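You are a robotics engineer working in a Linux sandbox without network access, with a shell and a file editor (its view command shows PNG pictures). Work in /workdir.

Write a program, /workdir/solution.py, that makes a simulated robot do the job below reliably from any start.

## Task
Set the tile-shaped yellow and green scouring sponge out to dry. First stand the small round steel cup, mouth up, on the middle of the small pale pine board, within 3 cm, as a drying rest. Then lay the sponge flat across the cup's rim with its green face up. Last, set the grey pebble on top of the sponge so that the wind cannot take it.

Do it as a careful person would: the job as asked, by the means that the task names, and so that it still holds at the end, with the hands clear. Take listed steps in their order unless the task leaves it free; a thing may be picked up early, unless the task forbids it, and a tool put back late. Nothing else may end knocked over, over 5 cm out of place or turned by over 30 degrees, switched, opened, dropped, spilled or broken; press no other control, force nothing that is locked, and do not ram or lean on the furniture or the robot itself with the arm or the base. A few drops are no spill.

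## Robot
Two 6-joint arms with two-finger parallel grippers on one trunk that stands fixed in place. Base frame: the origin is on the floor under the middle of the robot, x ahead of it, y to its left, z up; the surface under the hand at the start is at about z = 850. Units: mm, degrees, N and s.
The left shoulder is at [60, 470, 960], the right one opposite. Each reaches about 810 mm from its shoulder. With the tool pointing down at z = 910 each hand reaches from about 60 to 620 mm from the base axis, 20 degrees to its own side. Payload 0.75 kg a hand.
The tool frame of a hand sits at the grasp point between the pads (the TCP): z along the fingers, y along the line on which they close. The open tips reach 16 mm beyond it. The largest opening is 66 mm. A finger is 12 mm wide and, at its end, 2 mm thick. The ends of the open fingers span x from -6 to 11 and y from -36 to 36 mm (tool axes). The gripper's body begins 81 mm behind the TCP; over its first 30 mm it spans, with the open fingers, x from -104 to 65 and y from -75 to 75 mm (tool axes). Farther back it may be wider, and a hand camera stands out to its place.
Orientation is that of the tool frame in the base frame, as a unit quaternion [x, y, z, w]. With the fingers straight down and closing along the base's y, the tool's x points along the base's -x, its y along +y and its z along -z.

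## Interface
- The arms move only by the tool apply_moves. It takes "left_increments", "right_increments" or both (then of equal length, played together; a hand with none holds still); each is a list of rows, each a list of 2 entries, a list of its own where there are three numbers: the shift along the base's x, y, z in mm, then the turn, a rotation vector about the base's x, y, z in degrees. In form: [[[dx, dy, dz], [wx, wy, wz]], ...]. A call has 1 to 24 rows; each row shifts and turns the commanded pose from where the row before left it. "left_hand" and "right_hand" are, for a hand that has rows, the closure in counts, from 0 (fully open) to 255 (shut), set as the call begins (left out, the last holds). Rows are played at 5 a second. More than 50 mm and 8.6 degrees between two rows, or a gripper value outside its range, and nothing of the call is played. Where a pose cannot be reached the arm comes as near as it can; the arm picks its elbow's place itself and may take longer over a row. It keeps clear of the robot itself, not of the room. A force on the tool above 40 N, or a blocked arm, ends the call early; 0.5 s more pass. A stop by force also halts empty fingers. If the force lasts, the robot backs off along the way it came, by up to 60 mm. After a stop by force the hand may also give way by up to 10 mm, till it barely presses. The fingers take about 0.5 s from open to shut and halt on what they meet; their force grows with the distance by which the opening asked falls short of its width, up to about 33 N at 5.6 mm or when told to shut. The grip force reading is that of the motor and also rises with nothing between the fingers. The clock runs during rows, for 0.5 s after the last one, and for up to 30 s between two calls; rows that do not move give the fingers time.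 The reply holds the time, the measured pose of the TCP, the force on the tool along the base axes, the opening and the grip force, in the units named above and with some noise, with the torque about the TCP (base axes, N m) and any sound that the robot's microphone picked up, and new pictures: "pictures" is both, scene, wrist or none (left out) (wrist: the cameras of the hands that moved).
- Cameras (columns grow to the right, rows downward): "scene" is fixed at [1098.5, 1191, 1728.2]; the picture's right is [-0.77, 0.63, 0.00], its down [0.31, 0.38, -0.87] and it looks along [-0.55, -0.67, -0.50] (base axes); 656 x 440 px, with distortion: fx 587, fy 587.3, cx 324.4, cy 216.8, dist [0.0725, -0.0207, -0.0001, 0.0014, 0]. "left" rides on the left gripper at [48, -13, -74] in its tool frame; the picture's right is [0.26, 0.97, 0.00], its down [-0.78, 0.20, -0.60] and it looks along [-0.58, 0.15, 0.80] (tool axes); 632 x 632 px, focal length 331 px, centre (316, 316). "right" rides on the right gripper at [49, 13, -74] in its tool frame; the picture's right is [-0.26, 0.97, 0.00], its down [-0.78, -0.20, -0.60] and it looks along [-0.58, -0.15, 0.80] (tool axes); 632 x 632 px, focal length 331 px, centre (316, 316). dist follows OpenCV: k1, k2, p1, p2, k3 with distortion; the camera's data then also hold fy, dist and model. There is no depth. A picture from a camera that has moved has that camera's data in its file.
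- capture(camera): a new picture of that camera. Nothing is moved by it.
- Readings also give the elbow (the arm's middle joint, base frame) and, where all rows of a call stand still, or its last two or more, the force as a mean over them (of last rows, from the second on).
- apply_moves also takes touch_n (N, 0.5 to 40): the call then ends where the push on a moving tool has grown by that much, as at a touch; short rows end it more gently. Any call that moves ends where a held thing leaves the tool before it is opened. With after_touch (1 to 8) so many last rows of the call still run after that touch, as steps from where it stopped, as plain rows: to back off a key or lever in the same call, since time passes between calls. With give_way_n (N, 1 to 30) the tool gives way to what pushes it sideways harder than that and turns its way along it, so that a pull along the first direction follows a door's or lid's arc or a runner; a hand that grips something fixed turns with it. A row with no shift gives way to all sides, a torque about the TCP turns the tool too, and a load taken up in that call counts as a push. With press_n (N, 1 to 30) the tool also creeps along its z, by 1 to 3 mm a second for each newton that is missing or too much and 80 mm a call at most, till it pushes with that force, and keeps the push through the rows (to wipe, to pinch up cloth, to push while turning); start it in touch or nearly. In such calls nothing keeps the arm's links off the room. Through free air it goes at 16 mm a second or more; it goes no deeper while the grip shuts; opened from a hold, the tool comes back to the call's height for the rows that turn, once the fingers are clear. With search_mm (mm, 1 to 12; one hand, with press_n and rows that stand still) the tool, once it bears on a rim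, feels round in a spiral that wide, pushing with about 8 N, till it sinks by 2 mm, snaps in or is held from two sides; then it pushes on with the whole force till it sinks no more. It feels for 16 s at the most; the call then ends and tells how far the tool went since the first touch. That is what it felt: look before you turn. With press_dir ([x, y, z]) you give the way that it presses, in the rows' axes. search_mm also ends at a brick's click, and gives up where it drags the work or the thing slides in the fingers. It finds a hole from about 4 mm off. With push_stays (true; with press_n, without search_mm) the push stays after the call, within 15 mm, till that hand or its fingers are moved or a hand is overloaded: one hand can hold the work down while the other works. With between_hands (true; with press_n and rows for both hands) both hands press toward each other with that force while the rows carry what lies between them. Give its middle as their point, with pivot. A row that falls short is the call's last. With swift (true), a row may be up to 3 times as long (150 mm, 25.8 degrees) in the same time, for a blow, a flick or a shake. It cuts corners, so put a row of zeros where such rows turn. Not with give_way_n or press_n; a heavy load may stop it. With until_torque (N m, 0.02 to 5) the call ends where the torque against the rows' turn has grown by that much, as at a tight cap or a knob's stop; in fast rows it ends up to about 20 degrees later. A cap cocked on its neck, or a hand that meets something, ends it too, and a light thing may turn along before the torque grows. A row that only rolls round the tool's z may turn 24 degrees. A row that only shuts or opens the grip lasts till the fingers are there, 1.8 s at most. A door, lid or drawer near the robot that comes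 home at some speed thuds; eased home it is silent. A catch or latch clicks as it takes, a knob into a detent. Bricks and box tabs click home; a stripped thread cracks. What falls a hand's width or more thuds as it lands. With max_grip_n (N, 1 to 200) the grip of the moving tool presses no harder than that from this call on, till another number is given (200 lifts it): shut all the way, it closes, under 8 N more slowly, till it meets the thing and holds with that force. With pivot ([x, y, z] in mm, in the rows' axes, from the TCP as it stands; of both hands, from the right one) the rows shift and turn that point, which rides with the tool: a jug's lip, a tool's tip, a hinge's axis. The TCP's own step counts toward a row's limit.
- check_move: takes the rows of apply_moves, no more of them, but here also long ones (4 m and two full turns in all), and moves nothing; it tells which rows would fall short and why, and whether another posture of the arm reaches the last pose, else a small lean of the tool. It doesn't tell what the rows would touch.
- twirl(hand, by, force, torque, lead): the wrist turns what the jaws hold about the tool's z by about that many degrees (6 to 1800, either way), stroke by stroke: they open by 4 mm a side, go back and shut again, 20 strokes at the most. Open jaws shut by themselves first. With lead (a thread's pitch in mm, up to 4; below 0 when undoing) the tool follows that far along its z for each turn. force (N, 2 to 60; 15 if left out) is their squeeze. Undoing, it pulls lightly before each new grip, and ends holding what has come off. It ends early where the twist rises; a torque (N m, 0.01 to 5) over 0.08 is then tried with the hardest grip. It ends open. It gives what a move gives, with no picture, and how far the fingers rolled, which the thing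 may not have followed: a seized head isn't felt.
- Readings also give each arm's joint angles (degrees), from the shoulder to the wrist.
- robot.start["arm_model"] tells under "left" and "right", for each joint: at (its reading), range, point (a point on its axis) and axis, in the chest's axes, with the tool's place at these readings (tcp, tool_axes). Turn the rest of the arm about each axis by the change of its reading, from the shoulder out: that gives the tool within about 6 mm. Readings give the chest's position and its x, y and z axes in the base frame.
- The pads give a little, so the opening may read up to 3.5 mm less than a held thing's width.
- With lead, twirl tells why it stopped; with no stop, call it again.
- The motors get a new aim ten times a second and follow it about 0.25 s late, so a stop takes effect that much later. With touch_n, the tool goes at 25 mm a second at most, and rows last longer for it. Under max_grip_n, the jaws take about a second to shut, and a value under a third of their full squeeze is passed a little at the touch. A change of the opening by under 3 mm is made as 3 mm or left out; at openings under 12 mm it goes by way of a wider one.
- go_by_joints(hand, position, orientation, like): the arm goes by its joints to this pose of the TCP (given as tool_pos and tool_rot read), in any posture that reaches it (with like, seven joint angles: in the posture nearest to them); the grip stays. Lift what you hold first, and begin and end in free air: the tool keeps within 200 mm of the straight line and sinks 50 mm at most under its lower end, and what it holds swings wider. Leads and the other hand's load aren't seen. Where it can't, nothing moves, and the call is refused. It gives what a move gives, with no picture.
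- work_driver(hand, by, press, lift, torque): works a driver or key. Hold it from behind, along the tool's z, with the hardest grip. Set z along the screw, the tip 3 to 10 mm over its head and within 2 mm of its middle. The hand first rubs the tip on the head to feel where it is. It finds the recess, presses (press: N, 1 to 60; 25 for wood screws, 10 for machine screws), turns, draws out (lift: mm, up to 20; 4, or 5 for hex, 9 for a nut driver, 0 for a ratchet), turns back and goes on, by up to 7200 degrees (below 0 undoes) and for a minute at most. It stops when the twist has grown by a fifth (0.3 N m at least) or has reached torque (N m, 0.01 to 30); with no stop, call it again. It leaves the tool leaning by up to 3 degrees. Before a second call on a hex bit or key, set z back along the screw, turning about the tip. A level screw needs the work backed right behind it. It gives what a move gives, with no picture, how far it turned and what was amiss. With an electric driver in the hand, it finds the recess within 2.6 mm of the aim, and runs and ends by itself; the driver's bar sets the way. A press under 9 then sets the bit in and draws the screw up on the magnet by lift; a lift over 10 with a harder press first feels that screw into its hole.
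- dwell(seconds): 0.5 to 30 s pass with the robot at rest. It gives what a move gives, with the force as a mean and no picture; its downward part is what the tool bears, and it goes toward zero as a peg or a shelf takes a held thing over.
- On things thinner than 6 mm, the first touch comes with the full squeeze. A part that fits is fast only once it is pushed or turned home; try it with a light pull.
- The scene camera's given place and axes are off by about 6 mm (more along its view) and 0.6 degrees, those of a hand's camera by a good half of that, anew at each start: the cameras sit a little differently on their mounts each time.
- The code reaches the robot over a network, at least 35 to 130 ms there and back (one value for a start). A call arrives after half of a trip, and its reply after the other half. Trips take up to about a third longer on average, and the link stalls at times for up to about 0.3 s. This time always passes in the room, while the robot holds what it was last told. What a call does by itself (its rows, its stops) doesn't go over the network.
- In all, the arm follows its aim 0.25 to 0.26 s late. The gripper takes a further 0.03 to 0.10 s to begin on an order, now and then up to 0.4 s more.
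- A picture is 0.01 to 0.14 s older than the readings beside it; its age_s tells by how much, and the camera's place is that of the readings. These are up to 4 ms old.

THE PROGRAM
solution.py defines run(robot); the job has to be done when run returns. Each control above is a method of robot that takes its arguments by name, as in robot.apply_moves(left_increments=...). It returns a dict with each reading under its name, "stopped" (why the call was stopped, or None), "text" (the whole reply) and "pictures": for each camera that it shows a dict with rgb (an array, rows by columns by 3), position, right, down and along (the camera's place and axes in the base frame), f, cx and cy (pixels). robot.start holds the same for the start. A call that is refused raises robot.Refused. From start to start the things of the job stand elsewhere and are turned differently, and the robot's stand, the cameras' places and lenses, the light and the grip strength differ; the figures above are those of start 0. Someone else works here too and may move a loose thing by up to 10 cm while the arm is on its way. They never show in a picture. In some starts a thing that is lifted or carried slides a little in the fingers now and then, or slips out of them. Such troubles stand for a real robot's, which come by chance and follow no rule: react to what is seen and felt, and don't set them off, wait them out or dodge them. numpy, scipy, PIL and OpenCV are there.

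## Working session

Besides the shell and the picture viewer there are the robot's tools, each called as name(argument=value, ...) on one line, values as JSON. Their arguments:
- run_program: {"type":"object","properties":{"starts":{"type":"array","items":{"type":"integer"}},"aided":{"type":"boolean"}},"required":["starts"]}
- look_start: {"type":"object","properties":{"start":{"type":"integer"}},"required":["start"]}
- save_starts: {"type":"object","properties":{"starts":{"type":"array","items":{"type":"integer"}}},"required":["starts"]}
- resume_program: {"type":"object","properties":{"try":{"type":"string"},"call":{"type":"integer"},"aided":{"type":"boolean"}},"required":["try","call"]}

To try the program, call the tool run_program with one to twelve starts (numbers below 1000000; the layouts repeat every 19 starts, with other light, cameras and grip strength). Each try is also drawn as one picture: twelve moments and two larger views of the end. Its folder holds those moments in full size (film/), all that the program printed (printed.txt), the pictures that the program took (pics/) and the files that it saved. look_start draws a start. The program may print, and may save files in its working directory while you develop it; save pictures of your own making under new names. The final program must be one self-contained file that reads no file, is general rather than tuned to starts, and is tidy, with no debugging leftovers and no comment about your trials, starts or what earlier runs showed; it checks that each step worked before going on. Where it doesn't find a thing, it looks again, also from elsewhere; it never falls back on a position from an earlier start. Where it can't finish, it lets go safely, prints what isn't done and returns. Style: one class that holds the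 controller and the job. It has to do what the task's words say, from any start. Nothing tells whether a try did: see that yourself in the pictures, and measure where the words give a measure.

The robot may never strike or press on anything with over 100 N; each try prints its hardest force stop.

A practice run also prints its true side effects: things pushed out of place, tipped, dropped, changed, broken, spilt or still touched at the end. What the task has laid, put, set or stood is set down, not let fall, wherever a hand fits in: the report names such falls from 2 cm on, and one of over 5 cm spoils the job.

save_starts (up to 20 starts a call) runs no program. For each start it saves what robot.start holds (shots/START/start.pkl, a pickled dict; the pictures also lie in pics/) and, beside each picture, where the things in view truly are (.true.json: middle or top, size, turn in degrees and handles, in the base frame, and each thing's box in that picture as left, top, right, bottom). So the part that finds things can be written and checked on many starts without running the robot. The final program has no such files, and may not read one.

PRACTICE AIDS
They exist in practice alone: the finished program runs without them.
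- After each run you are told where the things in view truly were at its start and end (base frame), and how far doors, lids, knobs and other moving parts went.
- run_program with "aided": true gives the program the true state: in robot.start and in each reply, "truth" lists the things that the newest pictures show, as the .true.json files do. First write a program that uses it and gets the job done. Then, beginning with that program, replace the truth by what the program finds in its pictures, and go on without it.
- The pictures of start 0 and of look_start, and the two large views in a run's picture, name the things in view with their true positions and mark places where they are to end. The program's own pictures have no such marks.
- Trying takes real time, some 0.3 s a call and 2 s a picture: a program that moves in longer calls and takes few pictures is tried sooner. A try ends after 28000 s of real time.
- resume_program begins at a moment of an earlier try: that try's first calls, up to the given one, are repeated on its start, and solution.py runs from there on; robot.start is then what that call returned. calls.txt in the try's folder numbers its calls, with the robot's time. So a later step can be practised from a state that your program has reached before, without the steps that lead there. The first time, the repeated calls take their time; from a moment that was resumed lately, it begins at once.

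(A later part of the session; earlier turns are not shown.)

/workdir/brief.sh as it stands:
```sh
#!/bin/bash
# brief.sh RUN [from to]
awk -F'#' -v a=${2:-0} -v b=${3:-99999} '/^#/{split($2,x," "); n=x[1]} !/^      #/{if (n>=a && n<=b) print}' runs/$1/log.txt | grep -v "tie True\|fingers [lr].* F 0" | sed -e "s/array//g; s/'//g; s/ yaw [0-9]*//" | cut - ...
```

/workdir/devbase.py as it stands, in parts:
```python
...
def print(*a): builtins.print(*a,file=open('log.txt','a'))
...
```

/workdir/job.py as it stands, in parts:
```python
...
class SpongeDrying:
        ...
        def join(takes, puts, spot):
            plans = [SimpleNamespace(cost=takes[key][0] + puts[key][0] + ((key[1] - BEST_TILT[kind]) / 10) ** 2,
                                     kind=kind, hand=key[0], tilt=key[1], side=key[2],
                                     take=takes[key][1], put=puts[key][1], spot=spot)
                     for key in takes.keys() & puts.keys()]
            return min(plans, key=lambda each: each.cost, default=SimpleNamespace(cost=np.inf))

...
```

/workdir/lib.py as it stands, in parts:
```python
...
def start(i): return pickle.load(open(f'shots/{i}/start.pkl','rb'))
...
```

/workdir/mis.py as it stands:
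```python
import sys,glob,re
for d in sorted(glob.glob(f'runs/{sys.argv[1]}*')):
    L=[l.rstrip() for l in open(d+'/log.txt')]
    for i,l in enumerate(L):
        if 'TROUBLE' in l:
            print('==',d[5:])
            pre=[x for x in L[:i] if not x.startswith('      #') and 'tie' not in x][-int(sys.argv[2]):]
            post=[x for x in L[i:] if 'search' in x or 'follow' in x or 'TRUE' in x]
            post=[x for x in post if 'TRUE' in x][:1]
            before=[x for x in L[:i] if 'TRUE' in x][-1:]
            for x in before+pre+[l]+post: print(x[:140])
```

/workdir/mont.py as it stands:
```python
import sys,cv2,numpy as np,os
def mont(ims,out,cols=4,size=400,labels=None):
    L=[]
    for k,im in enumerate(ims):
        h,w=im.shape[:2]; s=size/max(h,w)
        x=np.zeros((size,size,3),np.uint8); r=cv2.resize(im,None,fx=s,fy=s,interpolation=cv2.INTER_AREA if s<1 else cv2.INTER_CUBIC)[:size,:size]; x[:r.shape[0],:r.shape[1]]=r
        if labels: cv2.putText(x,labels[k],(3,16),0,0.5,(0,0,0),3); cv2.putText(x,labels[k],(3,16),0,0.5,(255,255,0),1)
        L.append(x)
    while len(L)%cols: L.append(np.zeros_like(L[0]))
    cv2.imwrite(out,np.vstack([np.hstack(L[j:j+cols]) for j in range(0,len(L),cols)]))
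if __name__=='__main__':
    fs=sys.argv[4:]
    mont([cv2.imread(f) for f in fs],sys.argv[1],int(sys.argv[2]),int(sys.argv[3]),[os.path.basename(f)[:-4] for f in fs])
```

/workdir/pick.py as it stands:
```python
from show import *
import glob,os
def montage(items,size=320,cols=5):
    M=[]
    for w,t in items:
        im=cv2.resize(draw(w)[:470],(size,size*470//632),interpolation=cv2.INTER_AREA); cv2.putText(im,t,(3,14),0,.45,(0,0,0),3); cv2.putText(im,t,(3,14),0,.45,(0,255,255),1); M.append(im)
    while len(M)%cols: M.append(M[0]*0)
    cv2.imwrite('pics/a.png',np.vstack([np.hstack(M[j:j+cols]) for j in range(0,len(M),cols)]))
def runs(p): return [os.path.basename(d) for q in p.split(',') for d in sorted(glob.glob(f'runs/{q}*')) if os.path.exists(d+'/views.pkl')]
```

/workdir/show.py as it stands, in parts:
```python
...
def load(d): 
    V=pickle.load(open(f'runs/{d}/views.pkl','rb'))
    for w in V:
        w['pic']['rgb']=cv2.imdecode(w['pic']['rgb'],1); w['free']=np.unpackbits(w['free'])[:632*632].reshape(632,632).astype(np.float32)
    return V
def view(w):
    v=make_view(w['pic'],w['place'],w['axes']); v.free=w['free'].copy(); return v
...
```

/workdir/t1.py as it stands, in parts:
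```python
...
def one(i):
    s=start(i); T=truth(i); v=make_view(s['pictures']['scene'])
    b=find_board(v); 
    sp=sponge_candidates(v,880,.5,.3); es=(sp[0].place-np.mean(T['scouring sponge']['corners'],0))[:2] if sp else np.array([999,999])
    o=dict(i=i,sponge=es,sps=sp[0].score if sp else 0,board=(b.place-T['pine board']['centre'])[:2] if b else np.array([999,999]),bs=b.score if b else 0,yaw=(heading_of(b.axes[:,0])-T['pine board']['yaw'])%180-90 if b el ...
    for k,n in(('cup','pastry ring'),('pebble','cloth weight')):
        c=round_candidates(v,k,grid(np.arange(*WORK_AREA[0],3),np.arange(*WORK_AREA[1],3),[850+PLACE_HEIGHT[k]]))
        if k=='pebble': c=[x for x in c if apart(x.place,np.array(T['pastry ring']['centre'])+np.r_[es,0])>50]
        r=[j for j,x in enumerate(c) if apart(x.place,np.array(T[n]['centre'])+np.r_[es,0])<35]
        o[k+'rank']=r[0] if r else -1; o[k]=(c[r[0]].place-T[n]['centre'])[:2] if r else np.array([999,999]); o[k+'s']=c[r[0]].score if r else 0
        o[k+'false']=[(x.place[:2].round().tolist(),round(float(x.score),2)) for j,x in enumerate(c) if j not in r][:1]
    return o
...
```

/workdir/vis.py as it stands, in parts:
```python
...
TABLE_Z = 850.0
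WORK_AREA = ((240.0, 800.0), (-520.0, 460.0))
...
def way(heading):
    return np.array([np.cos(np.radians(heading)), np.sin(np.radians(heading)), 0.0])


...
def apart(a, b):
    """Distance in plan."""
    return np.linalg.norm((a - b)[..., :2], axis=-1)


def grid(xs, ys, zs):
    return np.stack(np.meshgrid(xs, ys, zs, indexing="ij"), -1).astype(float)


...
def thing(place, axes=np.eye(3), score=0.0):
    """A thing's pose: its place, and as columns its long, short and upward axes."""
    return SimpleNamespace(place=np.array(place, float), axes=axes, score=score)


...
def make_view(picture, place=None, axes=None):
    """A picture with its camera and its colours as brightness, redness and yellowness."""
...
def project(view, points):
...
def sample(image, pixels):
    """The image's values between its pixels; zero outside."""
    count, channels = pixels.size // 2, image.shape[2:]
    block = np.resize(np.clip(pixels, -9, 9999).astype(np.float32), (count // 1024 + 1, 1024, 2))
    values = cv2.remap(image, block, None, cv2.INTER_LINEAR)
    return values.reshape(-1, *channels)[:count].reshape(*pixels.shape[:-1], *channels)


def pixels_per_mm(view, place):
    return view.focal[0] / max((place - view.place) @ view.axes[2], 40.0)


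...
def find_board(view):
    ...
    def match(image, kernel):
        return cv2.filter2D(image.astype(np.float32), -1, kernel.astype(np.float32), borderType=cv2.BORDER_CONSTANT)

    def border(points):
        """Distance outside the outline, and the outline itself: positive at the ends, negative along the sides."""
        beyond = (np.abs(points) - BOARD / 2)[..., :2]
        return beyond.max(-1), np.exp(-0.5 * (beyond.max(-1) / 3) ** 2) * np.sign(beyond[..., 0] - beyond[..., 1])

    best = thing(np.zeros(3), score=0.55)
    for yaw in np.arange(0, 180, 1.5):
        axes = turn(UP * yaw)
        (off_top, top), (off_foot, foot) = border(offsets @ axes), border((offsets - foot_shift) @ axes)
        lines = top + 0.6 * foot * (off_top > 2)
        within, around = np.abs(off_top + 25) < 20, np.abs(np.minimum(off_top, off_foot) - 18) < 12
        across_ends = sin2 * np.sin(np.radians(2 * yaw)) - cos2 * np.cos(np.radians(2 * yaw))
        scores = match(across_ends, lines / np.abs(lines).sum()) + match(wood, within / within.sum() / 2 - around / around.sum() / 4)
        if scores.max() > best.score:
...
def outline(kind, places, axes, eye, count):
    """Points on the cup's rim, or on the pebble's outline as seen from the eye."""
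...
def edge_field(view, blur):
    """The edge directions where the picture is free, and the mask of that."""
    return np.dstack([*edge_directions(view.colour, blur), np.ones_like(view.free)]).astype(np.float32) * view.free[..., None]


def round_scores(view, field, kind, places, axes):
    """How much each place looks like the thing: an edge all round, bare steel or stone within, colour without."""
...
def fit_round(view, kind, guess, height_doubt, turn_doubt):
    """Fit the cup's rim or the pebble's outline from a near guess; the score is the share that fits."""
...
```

```bash
cd /workdir && sed -i 's/best = thing(np.zeros(3), score=0.55)/best = thing(np.zeros(3), score=0.5)/' vis.py && cat show.py && cat > w1.py <<'E'
from pick import *
from vis import *
from lib import start
def colour_cast(view):
    pixels = project(view, grid(np.arange(*WORK_AREA[0], 3), np.arange(*WORK_AREA[1], 3), [TABLE_Z]).reshape(-1, 3))
    colours = sample(view.colour, pixels)[sample(view.free, pixels) > 0.99]
    if len(colours) < 3000: return None
    blue = colours @ [1, -1 / 3, -2 / 3]
    white = np.median(colours[blue > np.percentile(blue, 93)], 0)
    return white, len(colours)
for r in runs('009,010'):
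    V=load(r)
    for h in ('left','right'):
        E=[colour_cast(view(w)) for w in V if w['hand']==h and not w['held'] and w['tcp'][2]>960][:7]
        E=np.array([e[0] for e in E if e])
        if len(E): print(r[4:],h[0],' '.join(f'{a:.2f}/{b:+.2f}/{c:+.2f}' for a,b,c in E[:6]))
S=np.array([colour_cast(make_view(start(i)['pictures']['scene']))[0] for i in range(100)])
print(np.percentile(S,[0,5,25,50,75,95,100],axis=0).round(2))
E
python3 w1.py
```

```text
import sys,pickle,numpy as np,cv2
from vis import *
from mont import mont
def load(d): 
    V=pickle.load(open(f'runs/{d}/views.pkl','rb'))
    for w in V:
        w['pic']['rgb']=cv2.imdecode(w['pic']['rgb'],1); w['free']=np.unpackbits(w['free'])[:632*632].reshape(632,632).astype(np.float32)
    return V
def view(w):
    v=make_view(w['pic'],w['place'],w['axes']); v.free=w['free'].copy(); return v
def dots(im,v,k,f,col):
    f=SimpleNamespace(**f); P=sponge_corners(f,GREEN_LAYER) if k=='sponge' else outline(k,f.place,f.axes,v.place,24)
    for q in project(v,P): cv2.circle(im,tuple(np.clip(q,-99,999).round().astype(int)),4,col,-1)
def draw(w):
    v=view(w); im=(w['pic']['rgb'][...,::-1]*(.7+.3*v.free[...,None])).astype(np.uint8).copy()
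    if w['held']: dots(im,v,*w['held'],(255,255,0))
    for how,k,f,g in w['fits']:
        if f: dots(im,v,k,f,(255,0,255))
    return im
if __name__=='__main__':
    V=load(sys.argv[1]); a,b=(int(sys.argv[2]),int(sys.argv[3])) if len(sys.argv)>2 else (0,9999)
    V=[w for w in V if a<=w['n']<=b]; size=int(sys.argv[4]) if len(sys.argv)>4 else 260
    M=[]
    for w in V:
        im=cv2.resize(draw(w)[:470],(size,size*470//632),interpolation=cv2.INTER_AREA); t=f"{w['n']} {w['hand'][0]} {w['width']:.0f}"
        cv2.putText(im,t,(3,14),0,.5,(0,0,0),3); cv2.putText(im,t,(3,14),0,.5,(0,255,255),1); M.append(im)
    c=min(len(M),1600//size)
    while len(M)%c: M.append(M[0]*0)
    cv2.imwrite('pics/a.png',np.vstack([np.hstack(M[j:j+c]) for j in range(0,len(M),c)]))
start0 l 5.46/+0.01/+0.09 5.41/+0.02/+0.10 5.37/+0.01/+0.10
start0 r 5.38/+0.04/+0.13 5.37/+0.05/+0.14 5.46/+0.05/+0.13 5.47/+0.04/+0.13
start1 l 5.37/+0.07/+0.15 5.19/+0.07/+0.15 5.37/+0.07/+0.15 5.28/+0.07/+0.17
start1 r 5.29/+0.06/+0.15 5.36/+0.06/+0.14 5.36/+0.06/+0.14 5.31/+0.06/+0.14 5.42/+0.06/+0.14
start14 l 5.49/-0.01/+0.03 5.47/-0.01/+0.04
start14 r 5.43/+0.05/+0.07 5.44/+0.05/+0.07 5.45/+0.05/+0.06 5.47/+0.05/+0.07 5.37/+0.06/+0.11 5.51/+0.05/+0.07
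start16 l 5.42/+0.05/+0.09 5.49/+0.05/+0.09 5.53/+0.02/+0.10
start16 r 5.40/+0.04/+0.08 5.37/+0.04/+0.08 5.35/+0.04/+0.08 5.40/+0.04/+0.09 5.43/+0.04/+0.09 5.35/+0.05/+0.09
start17 l 5.37/+0.04/+0.09 5.39/+0.04/+0.09 5.41/+0.04/+0.09
start17 r 5.34/+0.04/+0.10 5.36/+0.04/+0.10 5.40/+0.04/+0.10 5.40/+0.04/+0.11 5.31/+0.04/+0.11 5.33/+0.05/+0.13
start3 l 5.29/+0.03/+0.07 5.41/+0.03/+0.08 5.39/+0.03/+0.08
start3 r 5.45/-0.00/+0.08 5.36/-0.00/+0.07 5.44/-0.00/+0.08 5.43/-0.00/+0.08 5.36/-0.00/+0.08 5.39/-0.00/+0.09
start4 l 5.45/+0.05/+0.06 5.48/+0.05/+0.06 5.51/+0.05/+0.06
start4 r 5.54/+0.02/+0.08 5.57/+0.00/+0.04 5.52/+0.03/+0.07 5.43/+0.03/+0.08 5.53/+0.03/+0.08
start7 l 5.53/-0.00/+0.06
start7 r 5.42/+0.00/+0.07 5.49/-0.00/+0.06 5.42/-0.00/+0.06 5.40/-0.00/+0.07 5.39/+0.01/+0.08 5.43/-0.00/+0.06
start10 l 5.44/-0.15/+0.01 5.44/-0.15/+0.01 5.45/-0.15/+0.02 5.52/-0.12/+0.02 5.44/-0.14/+0.03 5.53/-0.13/+0.01
start10 r 5.29/+0.05/+0.15 5.20/+0.05/+0.15 5.24/+0.05/+0.15 5.20/+0.06/+0.15 5.23/+0.05/+0.15 5.25/+0.05/+0.15
start11 l 5.54/+0.00/+0.10 5.45/+0.00/+0.11 5.53/+0.01/+0.11
start11 r 5.27/+0.01/+0.11 5.40/+0.01/+0.11 5.38/+0.01/+0.10 5.34/+0.01/+0.10 5.36/+0.01/+0.10 5.35/+0.01/+0.10
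start13 l 5.47/+0.03/+0.14 5.37/+0.04/+0.14 5.44/+0.03/+0.13 5.46/+0.03/+0.14
start13 r 5.38/+0.05/+0.10 5.42/+0.05/+0.10 5.44/+0.05/+0.10 5.36/+0.05/+0.10 5.35/+0.05/+0.10
start15 l 5.39/+0.05/+0.12 5.32/+0.05/+0.12 5.43/+0.05/+0.12
start15 r 5.34/+0.02/+0.12 5.33/+0.02/+0.13 5.38/+0.02/+0.12 5.32/+0.01/+0.12 5.33/+0.01/+0.12
start18 l 5.42/+0.02/+0.08 5.28/+0.02/+0.08
start18 r 5.53/+0.02/+0.08 5.56/+0.00/+0.07 5.52/+0.00/+0.07 5.58/+0.00/+0.00 5.55/+0.01/+0.08 5.58/+0.00/+0.02
start21 l 5.53/+0.01/+0.09 5.44/+0.01/+0.10 5.50/+0.00/+0.09 5.39/+0.01/+0.10
start21 r 5.48/+0.03/+0.10 5.47/+0.03/+0.10 5.43/+0.04/+0.15 5.49/+0.03/+0.10 5.48/+0.03/+0.10
start28 l 5.35/+0.05/+0.09 5.38/+0.05/+0.09 5.49/+0.06/+0.10 5.37/+0.06/+0.11 5.44/+0.05/+0.09 5.49/+0.06/+0.10
start28 r 5.56/+0.00/+0.04
start31 l 5.42/+0.07/+0.13
start31 r 5.23/+0.09/+0.18 5.44/+0.08/+0.16 5.47/+0.08/+0.15 5.34/+0.08/+0.15 5.39/+0.08/+0.16 5.43/+0.08/+0.15
start5 l 5.50/+0.00/+0.07 5.42/+0.00/+0.07
start5 r 5.52/+0.01/+0.08 5.56/+0.00/+0.07 5.56/+0.00/+0.07 5.56/+0.00/+0.07 5.57/+0.00/+0.05
start6 l 5.36/-0.00/+0.06 5.25/+0.00/+0.06 5.37/-0.00/+0.07 5.33/+0.00/+0.06 5.46/-0.00/+0.06 5.41/+0.00/+0.07
start8 l 5.33/-0.03/+0.04 5.48/-0.03/+0.05
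start8 r 5.46/+0.02/+0.09 5.49/+0.02/+0.08 5.54/+0.01/+0.08 5.46/+0.02/+0.09 5.48/+0.02/+0.09 5.41/+0.02/+0.09
[[ 5.19 -0.06  0.02]
 [ 5.33 -0.01  0.06]
 [ 5.39  0.01  0.09]
 [ 5.43  0.02  0.11]
 [ 5.47  0.04  0.13]
 [ 5.53  0.06  0.16]
 [ 5.57  0.08  0.19]]
```

```bash
cd /workdir && cat > p1.py <<'E'
from lib import *
np.set_printoptions(suppress=True,precision=0,linewidth=200)
rows=[]
for i in range(100):
    s=start(i); rows.append([i,*s['pictures']['scene']['position'],*s['left_tool_pos'],*s['right_tool_pos']])
R=np.array(rows)
print('left over table',R[R[:,5]<500])
print('cam behind / right',R[(R[:,1]<450)|(R[:,2]<-200)][:, :7])
print('left off-table pct',np.percentile(R[R[:,5]>500][:,4:7],[0,50,100],axis=0))
print('right pct',np.percentile(R[:,7:10],[0,50,100],axis=0))
E
python3 p1.py; python3 - <<'E'
import cv2,glob,numpy as np
fs=sorted(glob.glob('/workdir/runs/010_start11/pics/*_scene.png'))[:2]
ims=[cv2.imread('/workdir/shots/11/pics/000_scene.png'),cv2.imread(fs[1])]
cv2.imwrite('/workdir/pics/a.png',np.hstack(ims))
E
```

```text
left over table [[  12.  891.  554. 1433.  334.  120. 1035.  318. -157. 1086.]
 [  14.  916. -172. 1556.  281.   72. 1088.  347. -283. 1068.]
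 [  19.  848.  552. 1513.  341.  243. 1076.  348.  -64. 1035.]
 [  22.  960. -102. 1609.  334.  118. 1035.  350. -229. 1037.]
 [  30.  679.  556. 1565.  369.  197. 1036.  333. -120. 1035.]
 [  31.  295.  649. 1435.  331.  126. 1036.  370. -195. 1036.]
 [  33.  749.  360. 1496.  351.   49. 1034.  339. -244. 1098.]
 [  38. 1347. -271. 1717.  340.  244. 1098.  332. -123. 1036.]
 [  41.  643.  459. 1569.  325.  142. 1036.  263. -121. 1069.]
 [  52.  939.  147. 1460.  352.   36. 1034.  368. -250. 1036.]
 [  63. 1040.  134. 1572.  340.  244. 1101.  347.  -73. 1035.]
 [  69.  696.  435. 1661.  341.   96. 1035.  329. -129. 1036.]
 [  70. 1250.  398. 1735.  332.  123. 1036.  328. -132. 1036.]
 [  71.  832.  248. 1516.  348.   68. 1035.  299. -190. 1094.]
 [  76.  956.  749. 1783.  367.  201. 1036.  270. -106. 1092.]
 [  79.  926.  203. 1573.  326.  140. 1036.  315. -163. 1037.]
 [  80. 1106. -275. 1446.  314.  164. 1088.  369. -198. 1036.]
 [  84.  978. -111. 1511.  269.  109. 1103.  356. -219. 1036.]
 [  86. 1342.   -3. 1794.  318.  157. 1059.  311. -169. 1072.]
 [  90.  823. -173. 1640.  348.   66. 1034.  291. -202. 1136.]]
cam behind / right [[   9.  925. -271. 1766.  318.  726. 1028.]
 [  11.  -47.  790. 1730.  316.  728. 1023.]
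 [  20. 1220. -277. 1521.  330.  714. 1023.]
 [  26.  122.  743. 1790.  344.  700. 1078.]
 [  31.  295.  649. 1435.  331.  126. 1036.]
 [  34.   22.  650. 1835.  347.  696. 1080.]
 [  36. 1119. -375. 1481.  320.  723. 1024.]
 [  37.  773. -515. 1660.  354.  684. 1025.]
 [  38. 1347. -271. 1717.  340.  244. 1098.]
 [  45.  256.  745. 1817.  343.  698. 1022.]
 [  46.  606. -552. 1669.  345.  695. 1022.]
 [  53.  679. -393. 1817.  345.  695. 1021.]
 [  57.  916. -502. 1486.  295.  748. 1068.]
 [  58.  871. -543. 1627.  331.  715. 1084.]
 [  60.  797. -566. 1618.  346.  696. 1049.]
 [  61. 1259. -634. 1781.  330.  713. 1023.]
 [  64. 1013. -336. 1525.  343.  698. 1049.]
 [  65.  733. -585. 1559.  346.  697. 1074.]
 [  74. 1028. -229. 1705.  321.  724. 1060.]
 [  80. 1106. -275. 1446.  314.  164. 1088.]
 [  85.  623. -648. 1538.  319.  727. 1081.]
 [  93.   76.  686. 1772.  321.  724. 1071.]]
left off-table pct [[ 276.  684. 1021.]
 [ 333.  712. 1044.]
 [ 354.  763. 1102.]]
right pct [[ 260. -283. 1034.]
 [ 321. -153. 1037.]
 [ 390.  -48. 1136.]]
```

View /workdir/pics/a.png

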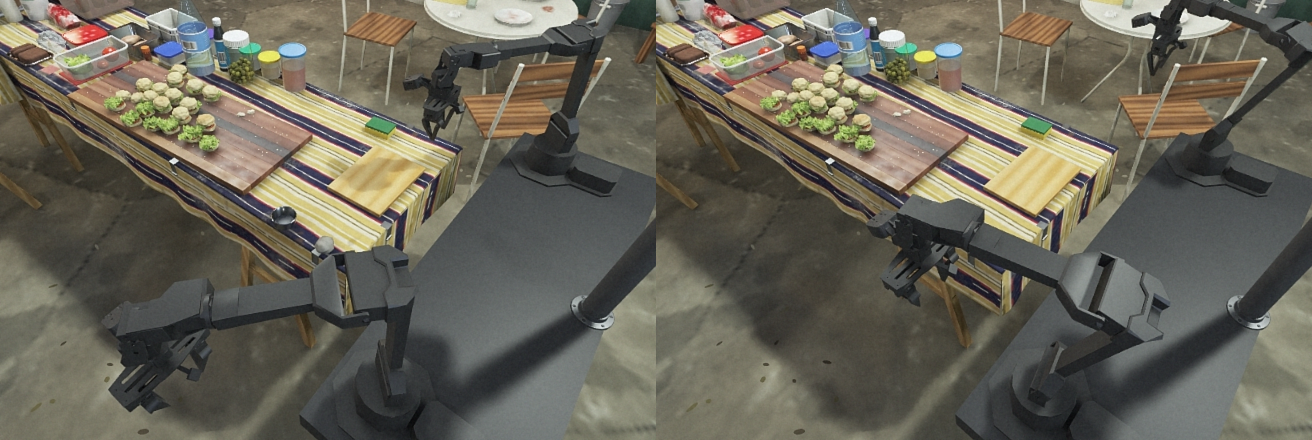

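```bash
cd /workdir && for s in 6 13 18 21 28 31; do python3 mis.py 010_start$s 4 | head -24; done | cut -c1-150
```

```text
== 010_start6
   TRUE cup-board [ 47.  266.   15.5] sponge-cup [-265.  -449.    -0.5] pebble-sponge [ 40.  374.  -12.5]
#8 search cup [628.9 292.9 871.7] sc 0.90 slant 8.4 yaw 0 -true [ 3.9 -3.1 -8.8]
#8 t=14.8 PLAN {'cost': 1.8, 'kind': 'cup', 'hand': 'left', 'tilt': 30, 'side': -1, 'take': -17.2, 'put': -61.2, 'spot': None}
#11 follow cup NONE
#11 search cup NONE
#11 TROUBLE RuntimeError: the cup is no longer where it was
   TRUE cup-board [ 10.  223.   15.5] sponge-cup [-228.  -406.    -0.5] pebble-sponge [ 40.  374.  -12.5]
== 010_start13
   TRUE cup-board [ 29.  232.   15.5] sponge-cup [  25.  -504.    -0.5] pebble-sponge [-214.   480.   -12.5]
#8 search cup [545.3 196.2 880.7] sc 0.99 slant 3.6 yaw 180 -true [ 4.3 -2.8  0.2]
#8 t=13.7 PLAN {'cost': 2.5, 'kind': 'cup', 'hand': 'left', 'tilt': 35, 'side': 1, 'take': -8.6, 'put': -47.8, 'spot': None}
#11 follow cup NONE
#11 search cup NONE
#11 TROUBLE RuntimeError: the cup is no longer where it was
   TRUE cup-board [111.  177.   15.5] sponge-cup [ -57.  -449.    -0.5] pebble-sponge [-214.   480.   -12.5]
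== 010_start18
   TRUE cup-board [179.  203.   15.5] sponge-cup [-310.  -444.    -0.5] pebble-sponge [-18.  507.  -12.5]
#16 lowered, over goal [-1.6  0.2 -1.3]
#17 follow cup [640.4  99.4 877.3] sc 0.57 slant 1.1 yaw 180 -true [32.4 40.4 -3.2]
#22 follow cup NONE
#22 search cup NONE
#22 TROUBLE RuntimeError: the cup is no longer where it was
   TRUE cup-board [132.  146.   15.5] sponge-cup [-263.  -387.    -0.5] pebble-sponge [-18.  507.  -12.5]
== 010_start21
   TRUE cup-board [149.  226.   15.5] sponge-cup [-257.  -412.    -0.5] pebble-sponge [ 75.  542.  -12.5]
#21 follow cup [535.8  95.8 886.7] sc 0.49 slant 2.4 yaw 180 -true [-130.2   13.8    6.2]
#23 follow cup [519.5  97.3 888.9] sc 0.47 slant 3.7 yaw 0 -true [-146.5   15.3    8.4]
#29 lowered, over goal [ 0.2 -0.1  0.4]
#30 fingers left 0.0 F 20.5
#30 TROUBLE RuntimeError: the grip missed the cup
   TRUE cup-board [218.  199.   15.5] sponge-cup [-326.  -385.    -0.5] pebble-sponge [ 75.  542.  -12.5]
== 010_start28
   TRUE cup-board [238.  177.   15.5] sponge-cup [ -64.  -463.    -0.5] pebble-sponge [-196.   507.   -12.5]
#9 follow cup [639.5 185.7 874.7] sc 0.88 slant 1.9 yaw 180 -true [-4.5 -9.3 -5.8]
#10 fingers left 46.0 F 0.0
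#12 follow cup NONE
#12 search cup NONE
#12 TROUBLE RuntimeError: the cup is no longer where it was
   TRUE cup-board [247.  123.   15.5] sponge-cup [ -73.  -409.    -0.5] pebble-sponge [-196.   507.   -12.5]
== 010_start31
   TRUE cup-board [-104.   268.    15.5] sponge-cup [ 101.  -449.    -0.5] pebble-sponge [-204.   538.   -12.5]
#16 lowered, over goal [ 4.1  0.3 -3.9]
#17 follow cup [464.2 147.3 903.5] sc 0.28 slant 1.2 yaw 0 -true [45.2 15.3 23. ]
#20 follow cup NONE
#20 search cup NONE
#20 TROUBLE RuntimeError: the cup is no longer where it was
   TRUE cup-board [-179.   239.    15.5] sponge-cup [ 176.  -420.    -0.5] pebble-sponge [-204.   538.   -12.5]
```

```bash
cd /workdir && python3 - <<'E'
from pick import *
it=[]
for r,ns in (('010_start18',(9,20)),('010_start21',(12,24)),('010_start31',(12,21))):
    for w in load(r):
        if ns[0]<=w['n']<=ns[1]: it.append((w,f"{r[9:]} #{w['n']} "+' '.join(f"{f['score']:.2f}" if f else 'none' for _,_,f,_ in w['fits'])))
montage(it,310,5)
E
W=130 ./brief.sh 010_start21 8 30
```

```text
#9 follow cup [595.7 104.5 878.6] sc 0.81 slant 3.7 -true [-1.3 -4.5 -1.9]
#13 follow cup [580.1  96.9 891.4] sc 0.60 slant 4.7 -true [-85.9  14.9  10.9]
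#14 lowered, over goal [  1.1  -0.4 -16.6]
#15 follow cup [567.4 102.6 895. ] sc 0.44 slant 1.7 -true [-98.6  20.6  14.5]
#18 follow cup [550.9  98.6 888.4] sc 0.46 slant 3.8 -true [-115.1   16.6    7.9]
#21 follow cup [535.8  95.8 886.7] sc 0.49 slant 2.4 -true [-130.2   13.8    6.2]
#23 follow cup [519.5  97.3 888.9] sc 0.47 slant 3.7 -true [-146.5   15.3    8.4]
#29 lowered, over goal [ 0.2 -0.1  0.4]
#30 fingers left 0.0 F 20.5
#30 TROUBLE RuntimeError: the grip missed the cup
```

View /workdir/pics/a.png

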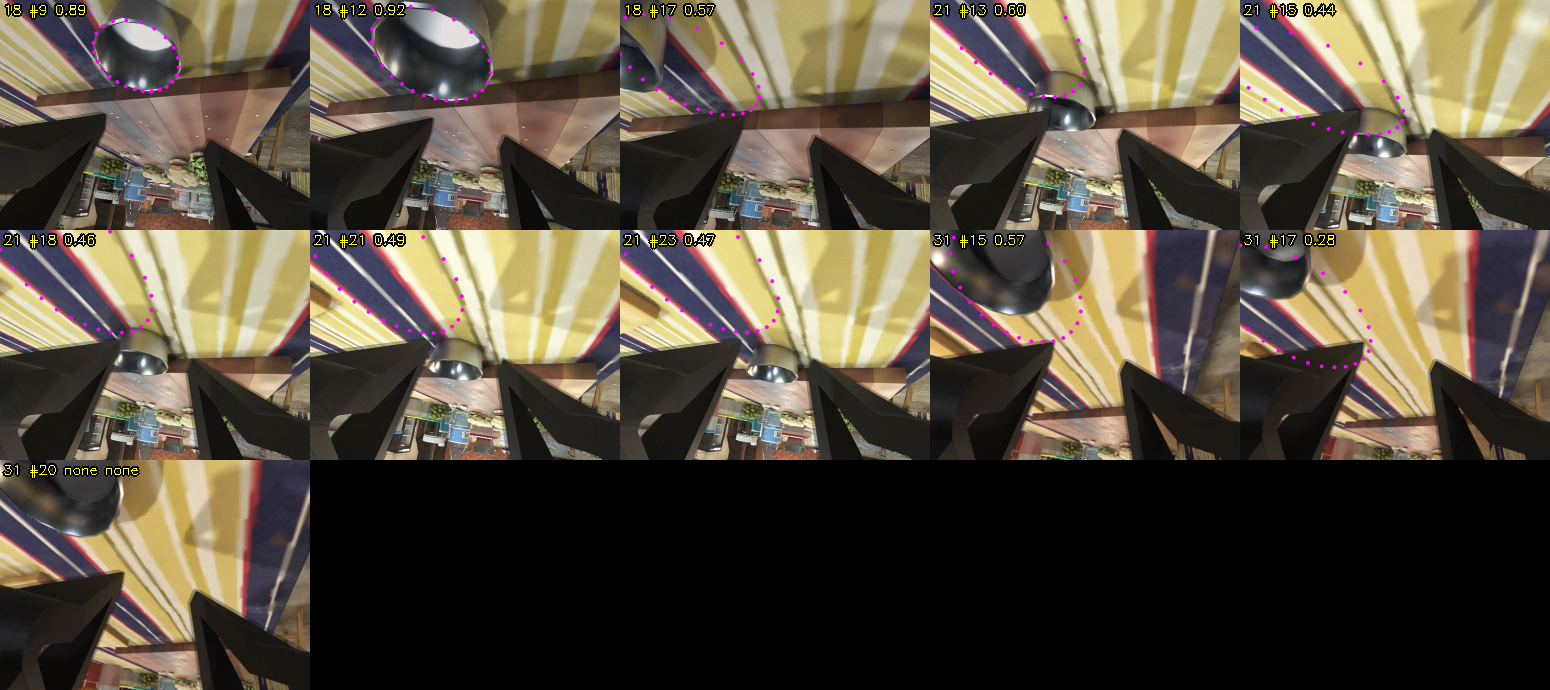

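```bash
cd /workdir && cat > f1.py <<'E'
from pick import *
from vis import *
from multiprocessing import Pool
cv2.setNumThreads(1)
NAME = {"cup": "pastry ring", "pebble": "cloth weight"}
def feats(v,kind,guess):
    field = edge_field(v, 2.0 * pixels_per_mm(v, guess.place))
    steps = np.arange(-14, 15, 2.0)
    places = guess.place + grid(steps, steps, [-6, 0, 6] if kind == "cup" else [0]).reshape(-1, 3)
    scores = round_scores(v, field, kind, places, guess.axes)
    found = fit_round(v, kind, thing(places[scores.argmax()], guess.axes), 10 if kind == "cup" else 5, 5)
    loop3=outline(kind, found.place, found.axes, v.place, 32)
    in_view = sample(v.free, project(v, loop3)).mean()
    mid=loop3.mean(0); P=project(v,np.concatenate([mid+(loop3-mid)*s for s in (.3,.5,.65,.8,.9)]))
    c=sample(v.colour,P)[sample(v.free,P)>.99]
    if len(c)<10: return [scores.max(),found.score,in_view,np.nan,np.nan,0]
    col=((c[:,2]>.3)|(c[:,1]>.25)|(c[:,2]<-.4)).mean()
    return [scores.max(),found.score,in_view,col,np.median(c[:,0]),np.linalg.norm(found.place-guess.place)]
def one(r):
    out=[]; rng=np.random.default_rng(0)
    for w in load(r):
        for how,k,f,g in w['fits']:
            if how!='follow' or k=='sponge' or NAME[k] not in w['truth']: continue
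            v=view(w); g=SimpleNamespace(**g); t=np.array(w['truth'][NAME[k]]['centre'])
            d=apart(g.place,t); out.append((r,w['n'],k,'held' if w['held'] else '',d,bool(f),*feats(v,k,g)))
            if d<25 and rng.random()<.6:
                for _ in range(20):
                    q=g.place+way(rng.uniform(0,360))*rng.uniform(45,90)
                    if sample(v.free,project(v,outline(k,q,g.axes,v.place,32))).mean()>.45:
                        out.append((r,w['n'],k,'syn',apart(q,t),False,*feats(v,k,thing(q,g.axes)))); break
    return out
if __name__=='__main__':
    R=sum(Pool(2).map(one,runs('008,009,010')),[]); pickle.dump(R,open('f1.pkl','wb'))
E
time python3 f1.py; cat > f2.py <<'E'
import pickle,numpy as np
np.set_printoptions(suppress=True,precision=2,linewidth=200)
R=pickle.load(open('f1.pkl','rb'))
for k in ('cup','pebble'):
    P=[r for r in R if r[2]==k and r[4]<25]; N=[r for r in R if r[2]==k and r[4]>40]
    print(k,len(P),len(N),'cols: score fit inview colour bright moved')
    print(np.nanpercentile([r[6:] for r in P],[0,2,10,50,90,98,100],axis=0))
    acc=lambda r:r[6]>.25 and r[7]>max(.25,.5*r[8])
    print('false acc',sum(map(acc,N)))
    for r in [r for r in N if acc(r)][:14]: print('  N',r[0],r[1],r[3],round(r[4]),np.array(r[6:]))
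    for r in [r for r in P if not acc(r) or r[9]>.12][:14]: print('  P',r[0],r[1],r[3],round(r[4]),r[5],np.array(r[6:]))
E
python3 f2.py
```

```text
cup 188 73 cols: score fit inview colour bright moved
[[ 0.26  0.32  0.38  0.    3.73  0.17]
 [ 0.37  0.38  0.41  0.    3.88  0.46]
 [ 0.6   0.44  0.5   0.    3.95  1.05]
 [ 0.79  0.84  0.91  0.    4.24  4.14]
 [ 0.93  0.97  1.    0.01  4.41 14.27]
 [ 0.95  0.99  1.    0.1   4.52 23.26]
 [ 0.96  1.    1.    0.16  4.63 25.23]]
false acc 20
  N 008_start0 13 syn 45 [ 0.26  0.51  0.81  0.1   4.61 14.52]
  N 008_start2 15 syn 41 [ 0.32  0.79  1.    0.19  5.03 17.83]
  N 008_start4 15 syn 46 [ 0.34  0.5   0.71  0.05  4.59 11.28]
  N 008_start4 720 syn 58 [ 0.29  0.38  0.53  0.07  5.24 12.27]
  N 009_start0 13 syn 45 [ 0.26  0.44  0.81  0.12  4.77 19.39]
  N 009_start1 13 syn 46 [ 0.26  0.78  1.    0.38  4.27 11.81]
  N 009_start16 15 syn 47 [ 0.26  0.57  0.91  0.22  4.53 10.46]
  N 009_start4 15 syn 46 [0.36 0.49 0.69 0.07 4.58 7.49]
  N 010_start13 25 syn 44 [ 0.26  0.71  1.    0.21  4.63 25.13]
  N 010_start18 17  71 [ 0.27  0.57  0.88  0.34  4.55 19.89]
  N 010_start21 13  74 [ 0.46  0.6   0.72  0.3   4.54 17.22]
  N 010_start21 15  87 [ 0.3   0.44  0.68  0.36  4.83 14.3 ]
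  N 010_start21 18  101 [ 0.33  0.46  0.72  0.3   4.58 18.18]
  N 010_start21 21  116 [ 0.28  0.49  0.75  0.32  4.68 15.43]
  P 009_start17 90 held 5 True [ 0.26  0.32  0.38  0.13  3.86 11.9 ]
  P 009_start17 93 held 9 True [0.48 0.42 0.44 0.16 3.96 7.18]
pebble 112 69 cols: score fit inview colour bright moved
[[ 0.    0.    0.28  0.    4.35  0.  ]
 [ 0.    0.    0.38  0.    4.45  0.  ]
 [ 0.01  0.3   0.54  0.    4.62  0.6 ]
 [ 0.55  0.9   1.    0.    4.89  4.09]
 [ 0.72  0.99  1.    0.01  5.2  10.96]
 [ 0.83  1.    1.    0.73  5.32 19.8 ]
 [ 0.84  1.    1.    0.97  5.35 19.93]]
false acc 0
  P 009_start0 135  2 True [0.01 0.21 0.44 0.2  5.19 8.11]
  P 009_start1 142  2 True [ 0.    0.21  0.44  0.25  5.25 12.23]
  P 009_start14 174  3 True [ 0.    0.38  0.59  0.74  4.66 19.93]
  P 009_start16 145  4 True [0.   0.01 0.33  nan  nan 0.  ]
  P 009_start17 188  4 True [0.01 0.21 0.38  nan  nan 0.  ]
  P 009_start3 112  2 False [0.23 0.89 1.   0.01 4.45 0.8 ]
  P 009_start3 169  13 True [ 0.    0.29  0.41  0.95  5.13 13.87]
  P 009_start4 145  3 True [0.   0.03 0.38  nan  nan 0.  ]
  P 009_start7 176  6 True [ 0.    0.    0.52  0.11  4.5  19.8 ]
  P 010_start13 143  2 True [0.   0.12 0.4   nan  nan 0.  ]
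  P 010_start15 149  9 True [0.   0.   0.39  nan  nan 0.  ]
  P 010_start21 170  8 True [-0.    0.    0.52  0.97  4.53 19.8 ]
  P 010_start5 141  11 True [ 0.    0.42  0.59  0.66  4.81 14.58]
  P 010_start6 151  3 True [0.   0.03 0.28  nan  nan 0.  ]
real	0m32.167s
user	0m54.377s
sys	0m5.011s
```

```bash
cd /workdir && python3 - <<'E'
import pickle,numpy as np
np.set_printoptions(suppress=True,precision=2,linewidth=200)
R=pickle.load(open('f1.pkl','rb'))
for k,th in (('cup',.3),('pebble',.12)):
    P=[r for r in R if r[2]==k and r[4]<25 and r[6]>.02]; N=[r for r in R if r[2]==k and r[4]>40]
    acc=lambda r:r[6]>th and r[7]>max(.25,.5*r[8]) and r[9]<.2
    print(k,np.percentile([r[6] for r in N],[50,90,100]),np.percentile([r[6] for r in P],[0,5,50]))
    for r in [r for r in N if acc(r)][:14]: print('  N',r[0],r[1],r[3],round(r[4]),np.array(r[6:]))
    for r in [r for r in P if not acc(r)][:14]: print('  P',r[0],r[1],r[3],round(r[4]),r[5],np.array(r[6:]))
E
```

```text
cup [0.14 0.29 0.46] [0.26 0.5  0.79]
  N 008_start2 15 syn 41 [ 0.32  0.79  1.    0.19  5.03 17.83]
  N 008_start4 15 syn 46 [ 0.34  0.5   0.71  0.05  4.59 11.28]
  N 009_start4 15 syn 46 [0.36 0.49 0.69 0.07 4.58 7.49]
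  P 009_start17 90 held 5 True [ 0.26  0.32  0.38  0.13  3.86 11.9 ]
  P 010_start21 107 held 15 True [ 0.28  0.38  0.41  0.1   3.93 18.85]
pebble [0.   0.04 0.1 ] [0.23 0.35 0.58]
```

```bash
cd /workdir && python3 - <<'E'
import pickle,numpy as np
R=pickle.load(open('f1.pkl','rb'))
for k in ('cup','pebble'):
    P=[r for r in R if r[2]==k and r[4]<25 and r[6]>.02]
    print(k,np.percentile([r[7]/r[8] for r in P],[0,1,2,5,10]).round(2),[(r[0],r[1],r[3],round(r[7]/r[8],2)) for r in P if r[7]/r[8]<.75])
E
W=150 ./brief.sh 010_start11 0 60 | head -40
```

```text
cup [0.77 0.8  0.81 0.83 0.86] []
pebble [0.62 0.73 0.75 0.79 0.82] [('008_start9', 130, '', np.float64(0.74)), ('010_start15', 103, '', np.float64(0.62))]
#5 STEPS 0 board [435. -88. 865.] {cup: ([ 300., -146.,  881.]), sponge: ([ 577., -319.,  880.])} shift [0. 0. 0.] cup-board None
   TRUE cup-board [106.  309.   15.5] sponge-cup [  27.2 -526.    -0.5] pebble-sponge [-174.2  529.   -12.5]
#5 t=7.7 PLAN {cost: 0.0, kind: cup, hand: right, tilt: 20, side: 1, take: 53.4, put: 45.5, spot: None}
#8 search cup NONE
#13 search cup NONE
#15 search cup NONE
#17 search cup [358.8 215.5 899.1] sc 0.74 slant 2.9 -true [-180.2  -31.5   18.6]
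#17 tie False [0. 0. 0.]
#20 tie False [0. 0. 0.]
#20 t=37.0 PLAN {cost: 2.8, kind: cup, hand: left, tilt: 35, side: -1, take: -20.4, put: -56.2, spot: None}
#23 search cup NONE
#23 TROUBLE RuntimeError: the left hand does not see the cup
#25 STEPS 0 board [435. -91. 865.] {cup: ([ 300., -146.,  881.]), sponge: ([ 577., -319.,  880.]), pebble: ([752., 196., 868.])} shift [0. 0. 0.] cup-
   TRUE cup-board [106.  309.   15.5] sponge-cup [  27.2 -526.    -0.5] pebble-sponge [-174.2  529.   -12.5]
#25 t=45.3 PLAN {cost: 0.0, kind: cup, hand: right, tilt: 20, side: 1, take: 53.4, put: 45.3, spot: None}
#27 search cup NONE
#32 search cup NONE
#34 search cup NONE
#37 search cup NONE
#40 search cup NONE
#43 search cup NONE
#46 search cup NONE
#50 search cup [541.2 247.8 882.5] sc 0.90 slant 1.8 -true [2.2 0.8 2. ]
#50 tie False [0. 0. 0.]
#53 tie False [0. 0. 0.]
#53 t=89.1 PLAN {cost: 2.7, kind: cup, hand: left, tilt: 35, side: 1, take: -44.8, put: -56.2, spot: None}
#55 follow cup [539.5 248.8 882.2] sc 0.89 slant 1.1 -true [0.5 1.8 1.7]
#58 follow cup [538.  247.4 881.8] sc 0.76 slant 0.3 -true [-1.   0.4  1.3]
```

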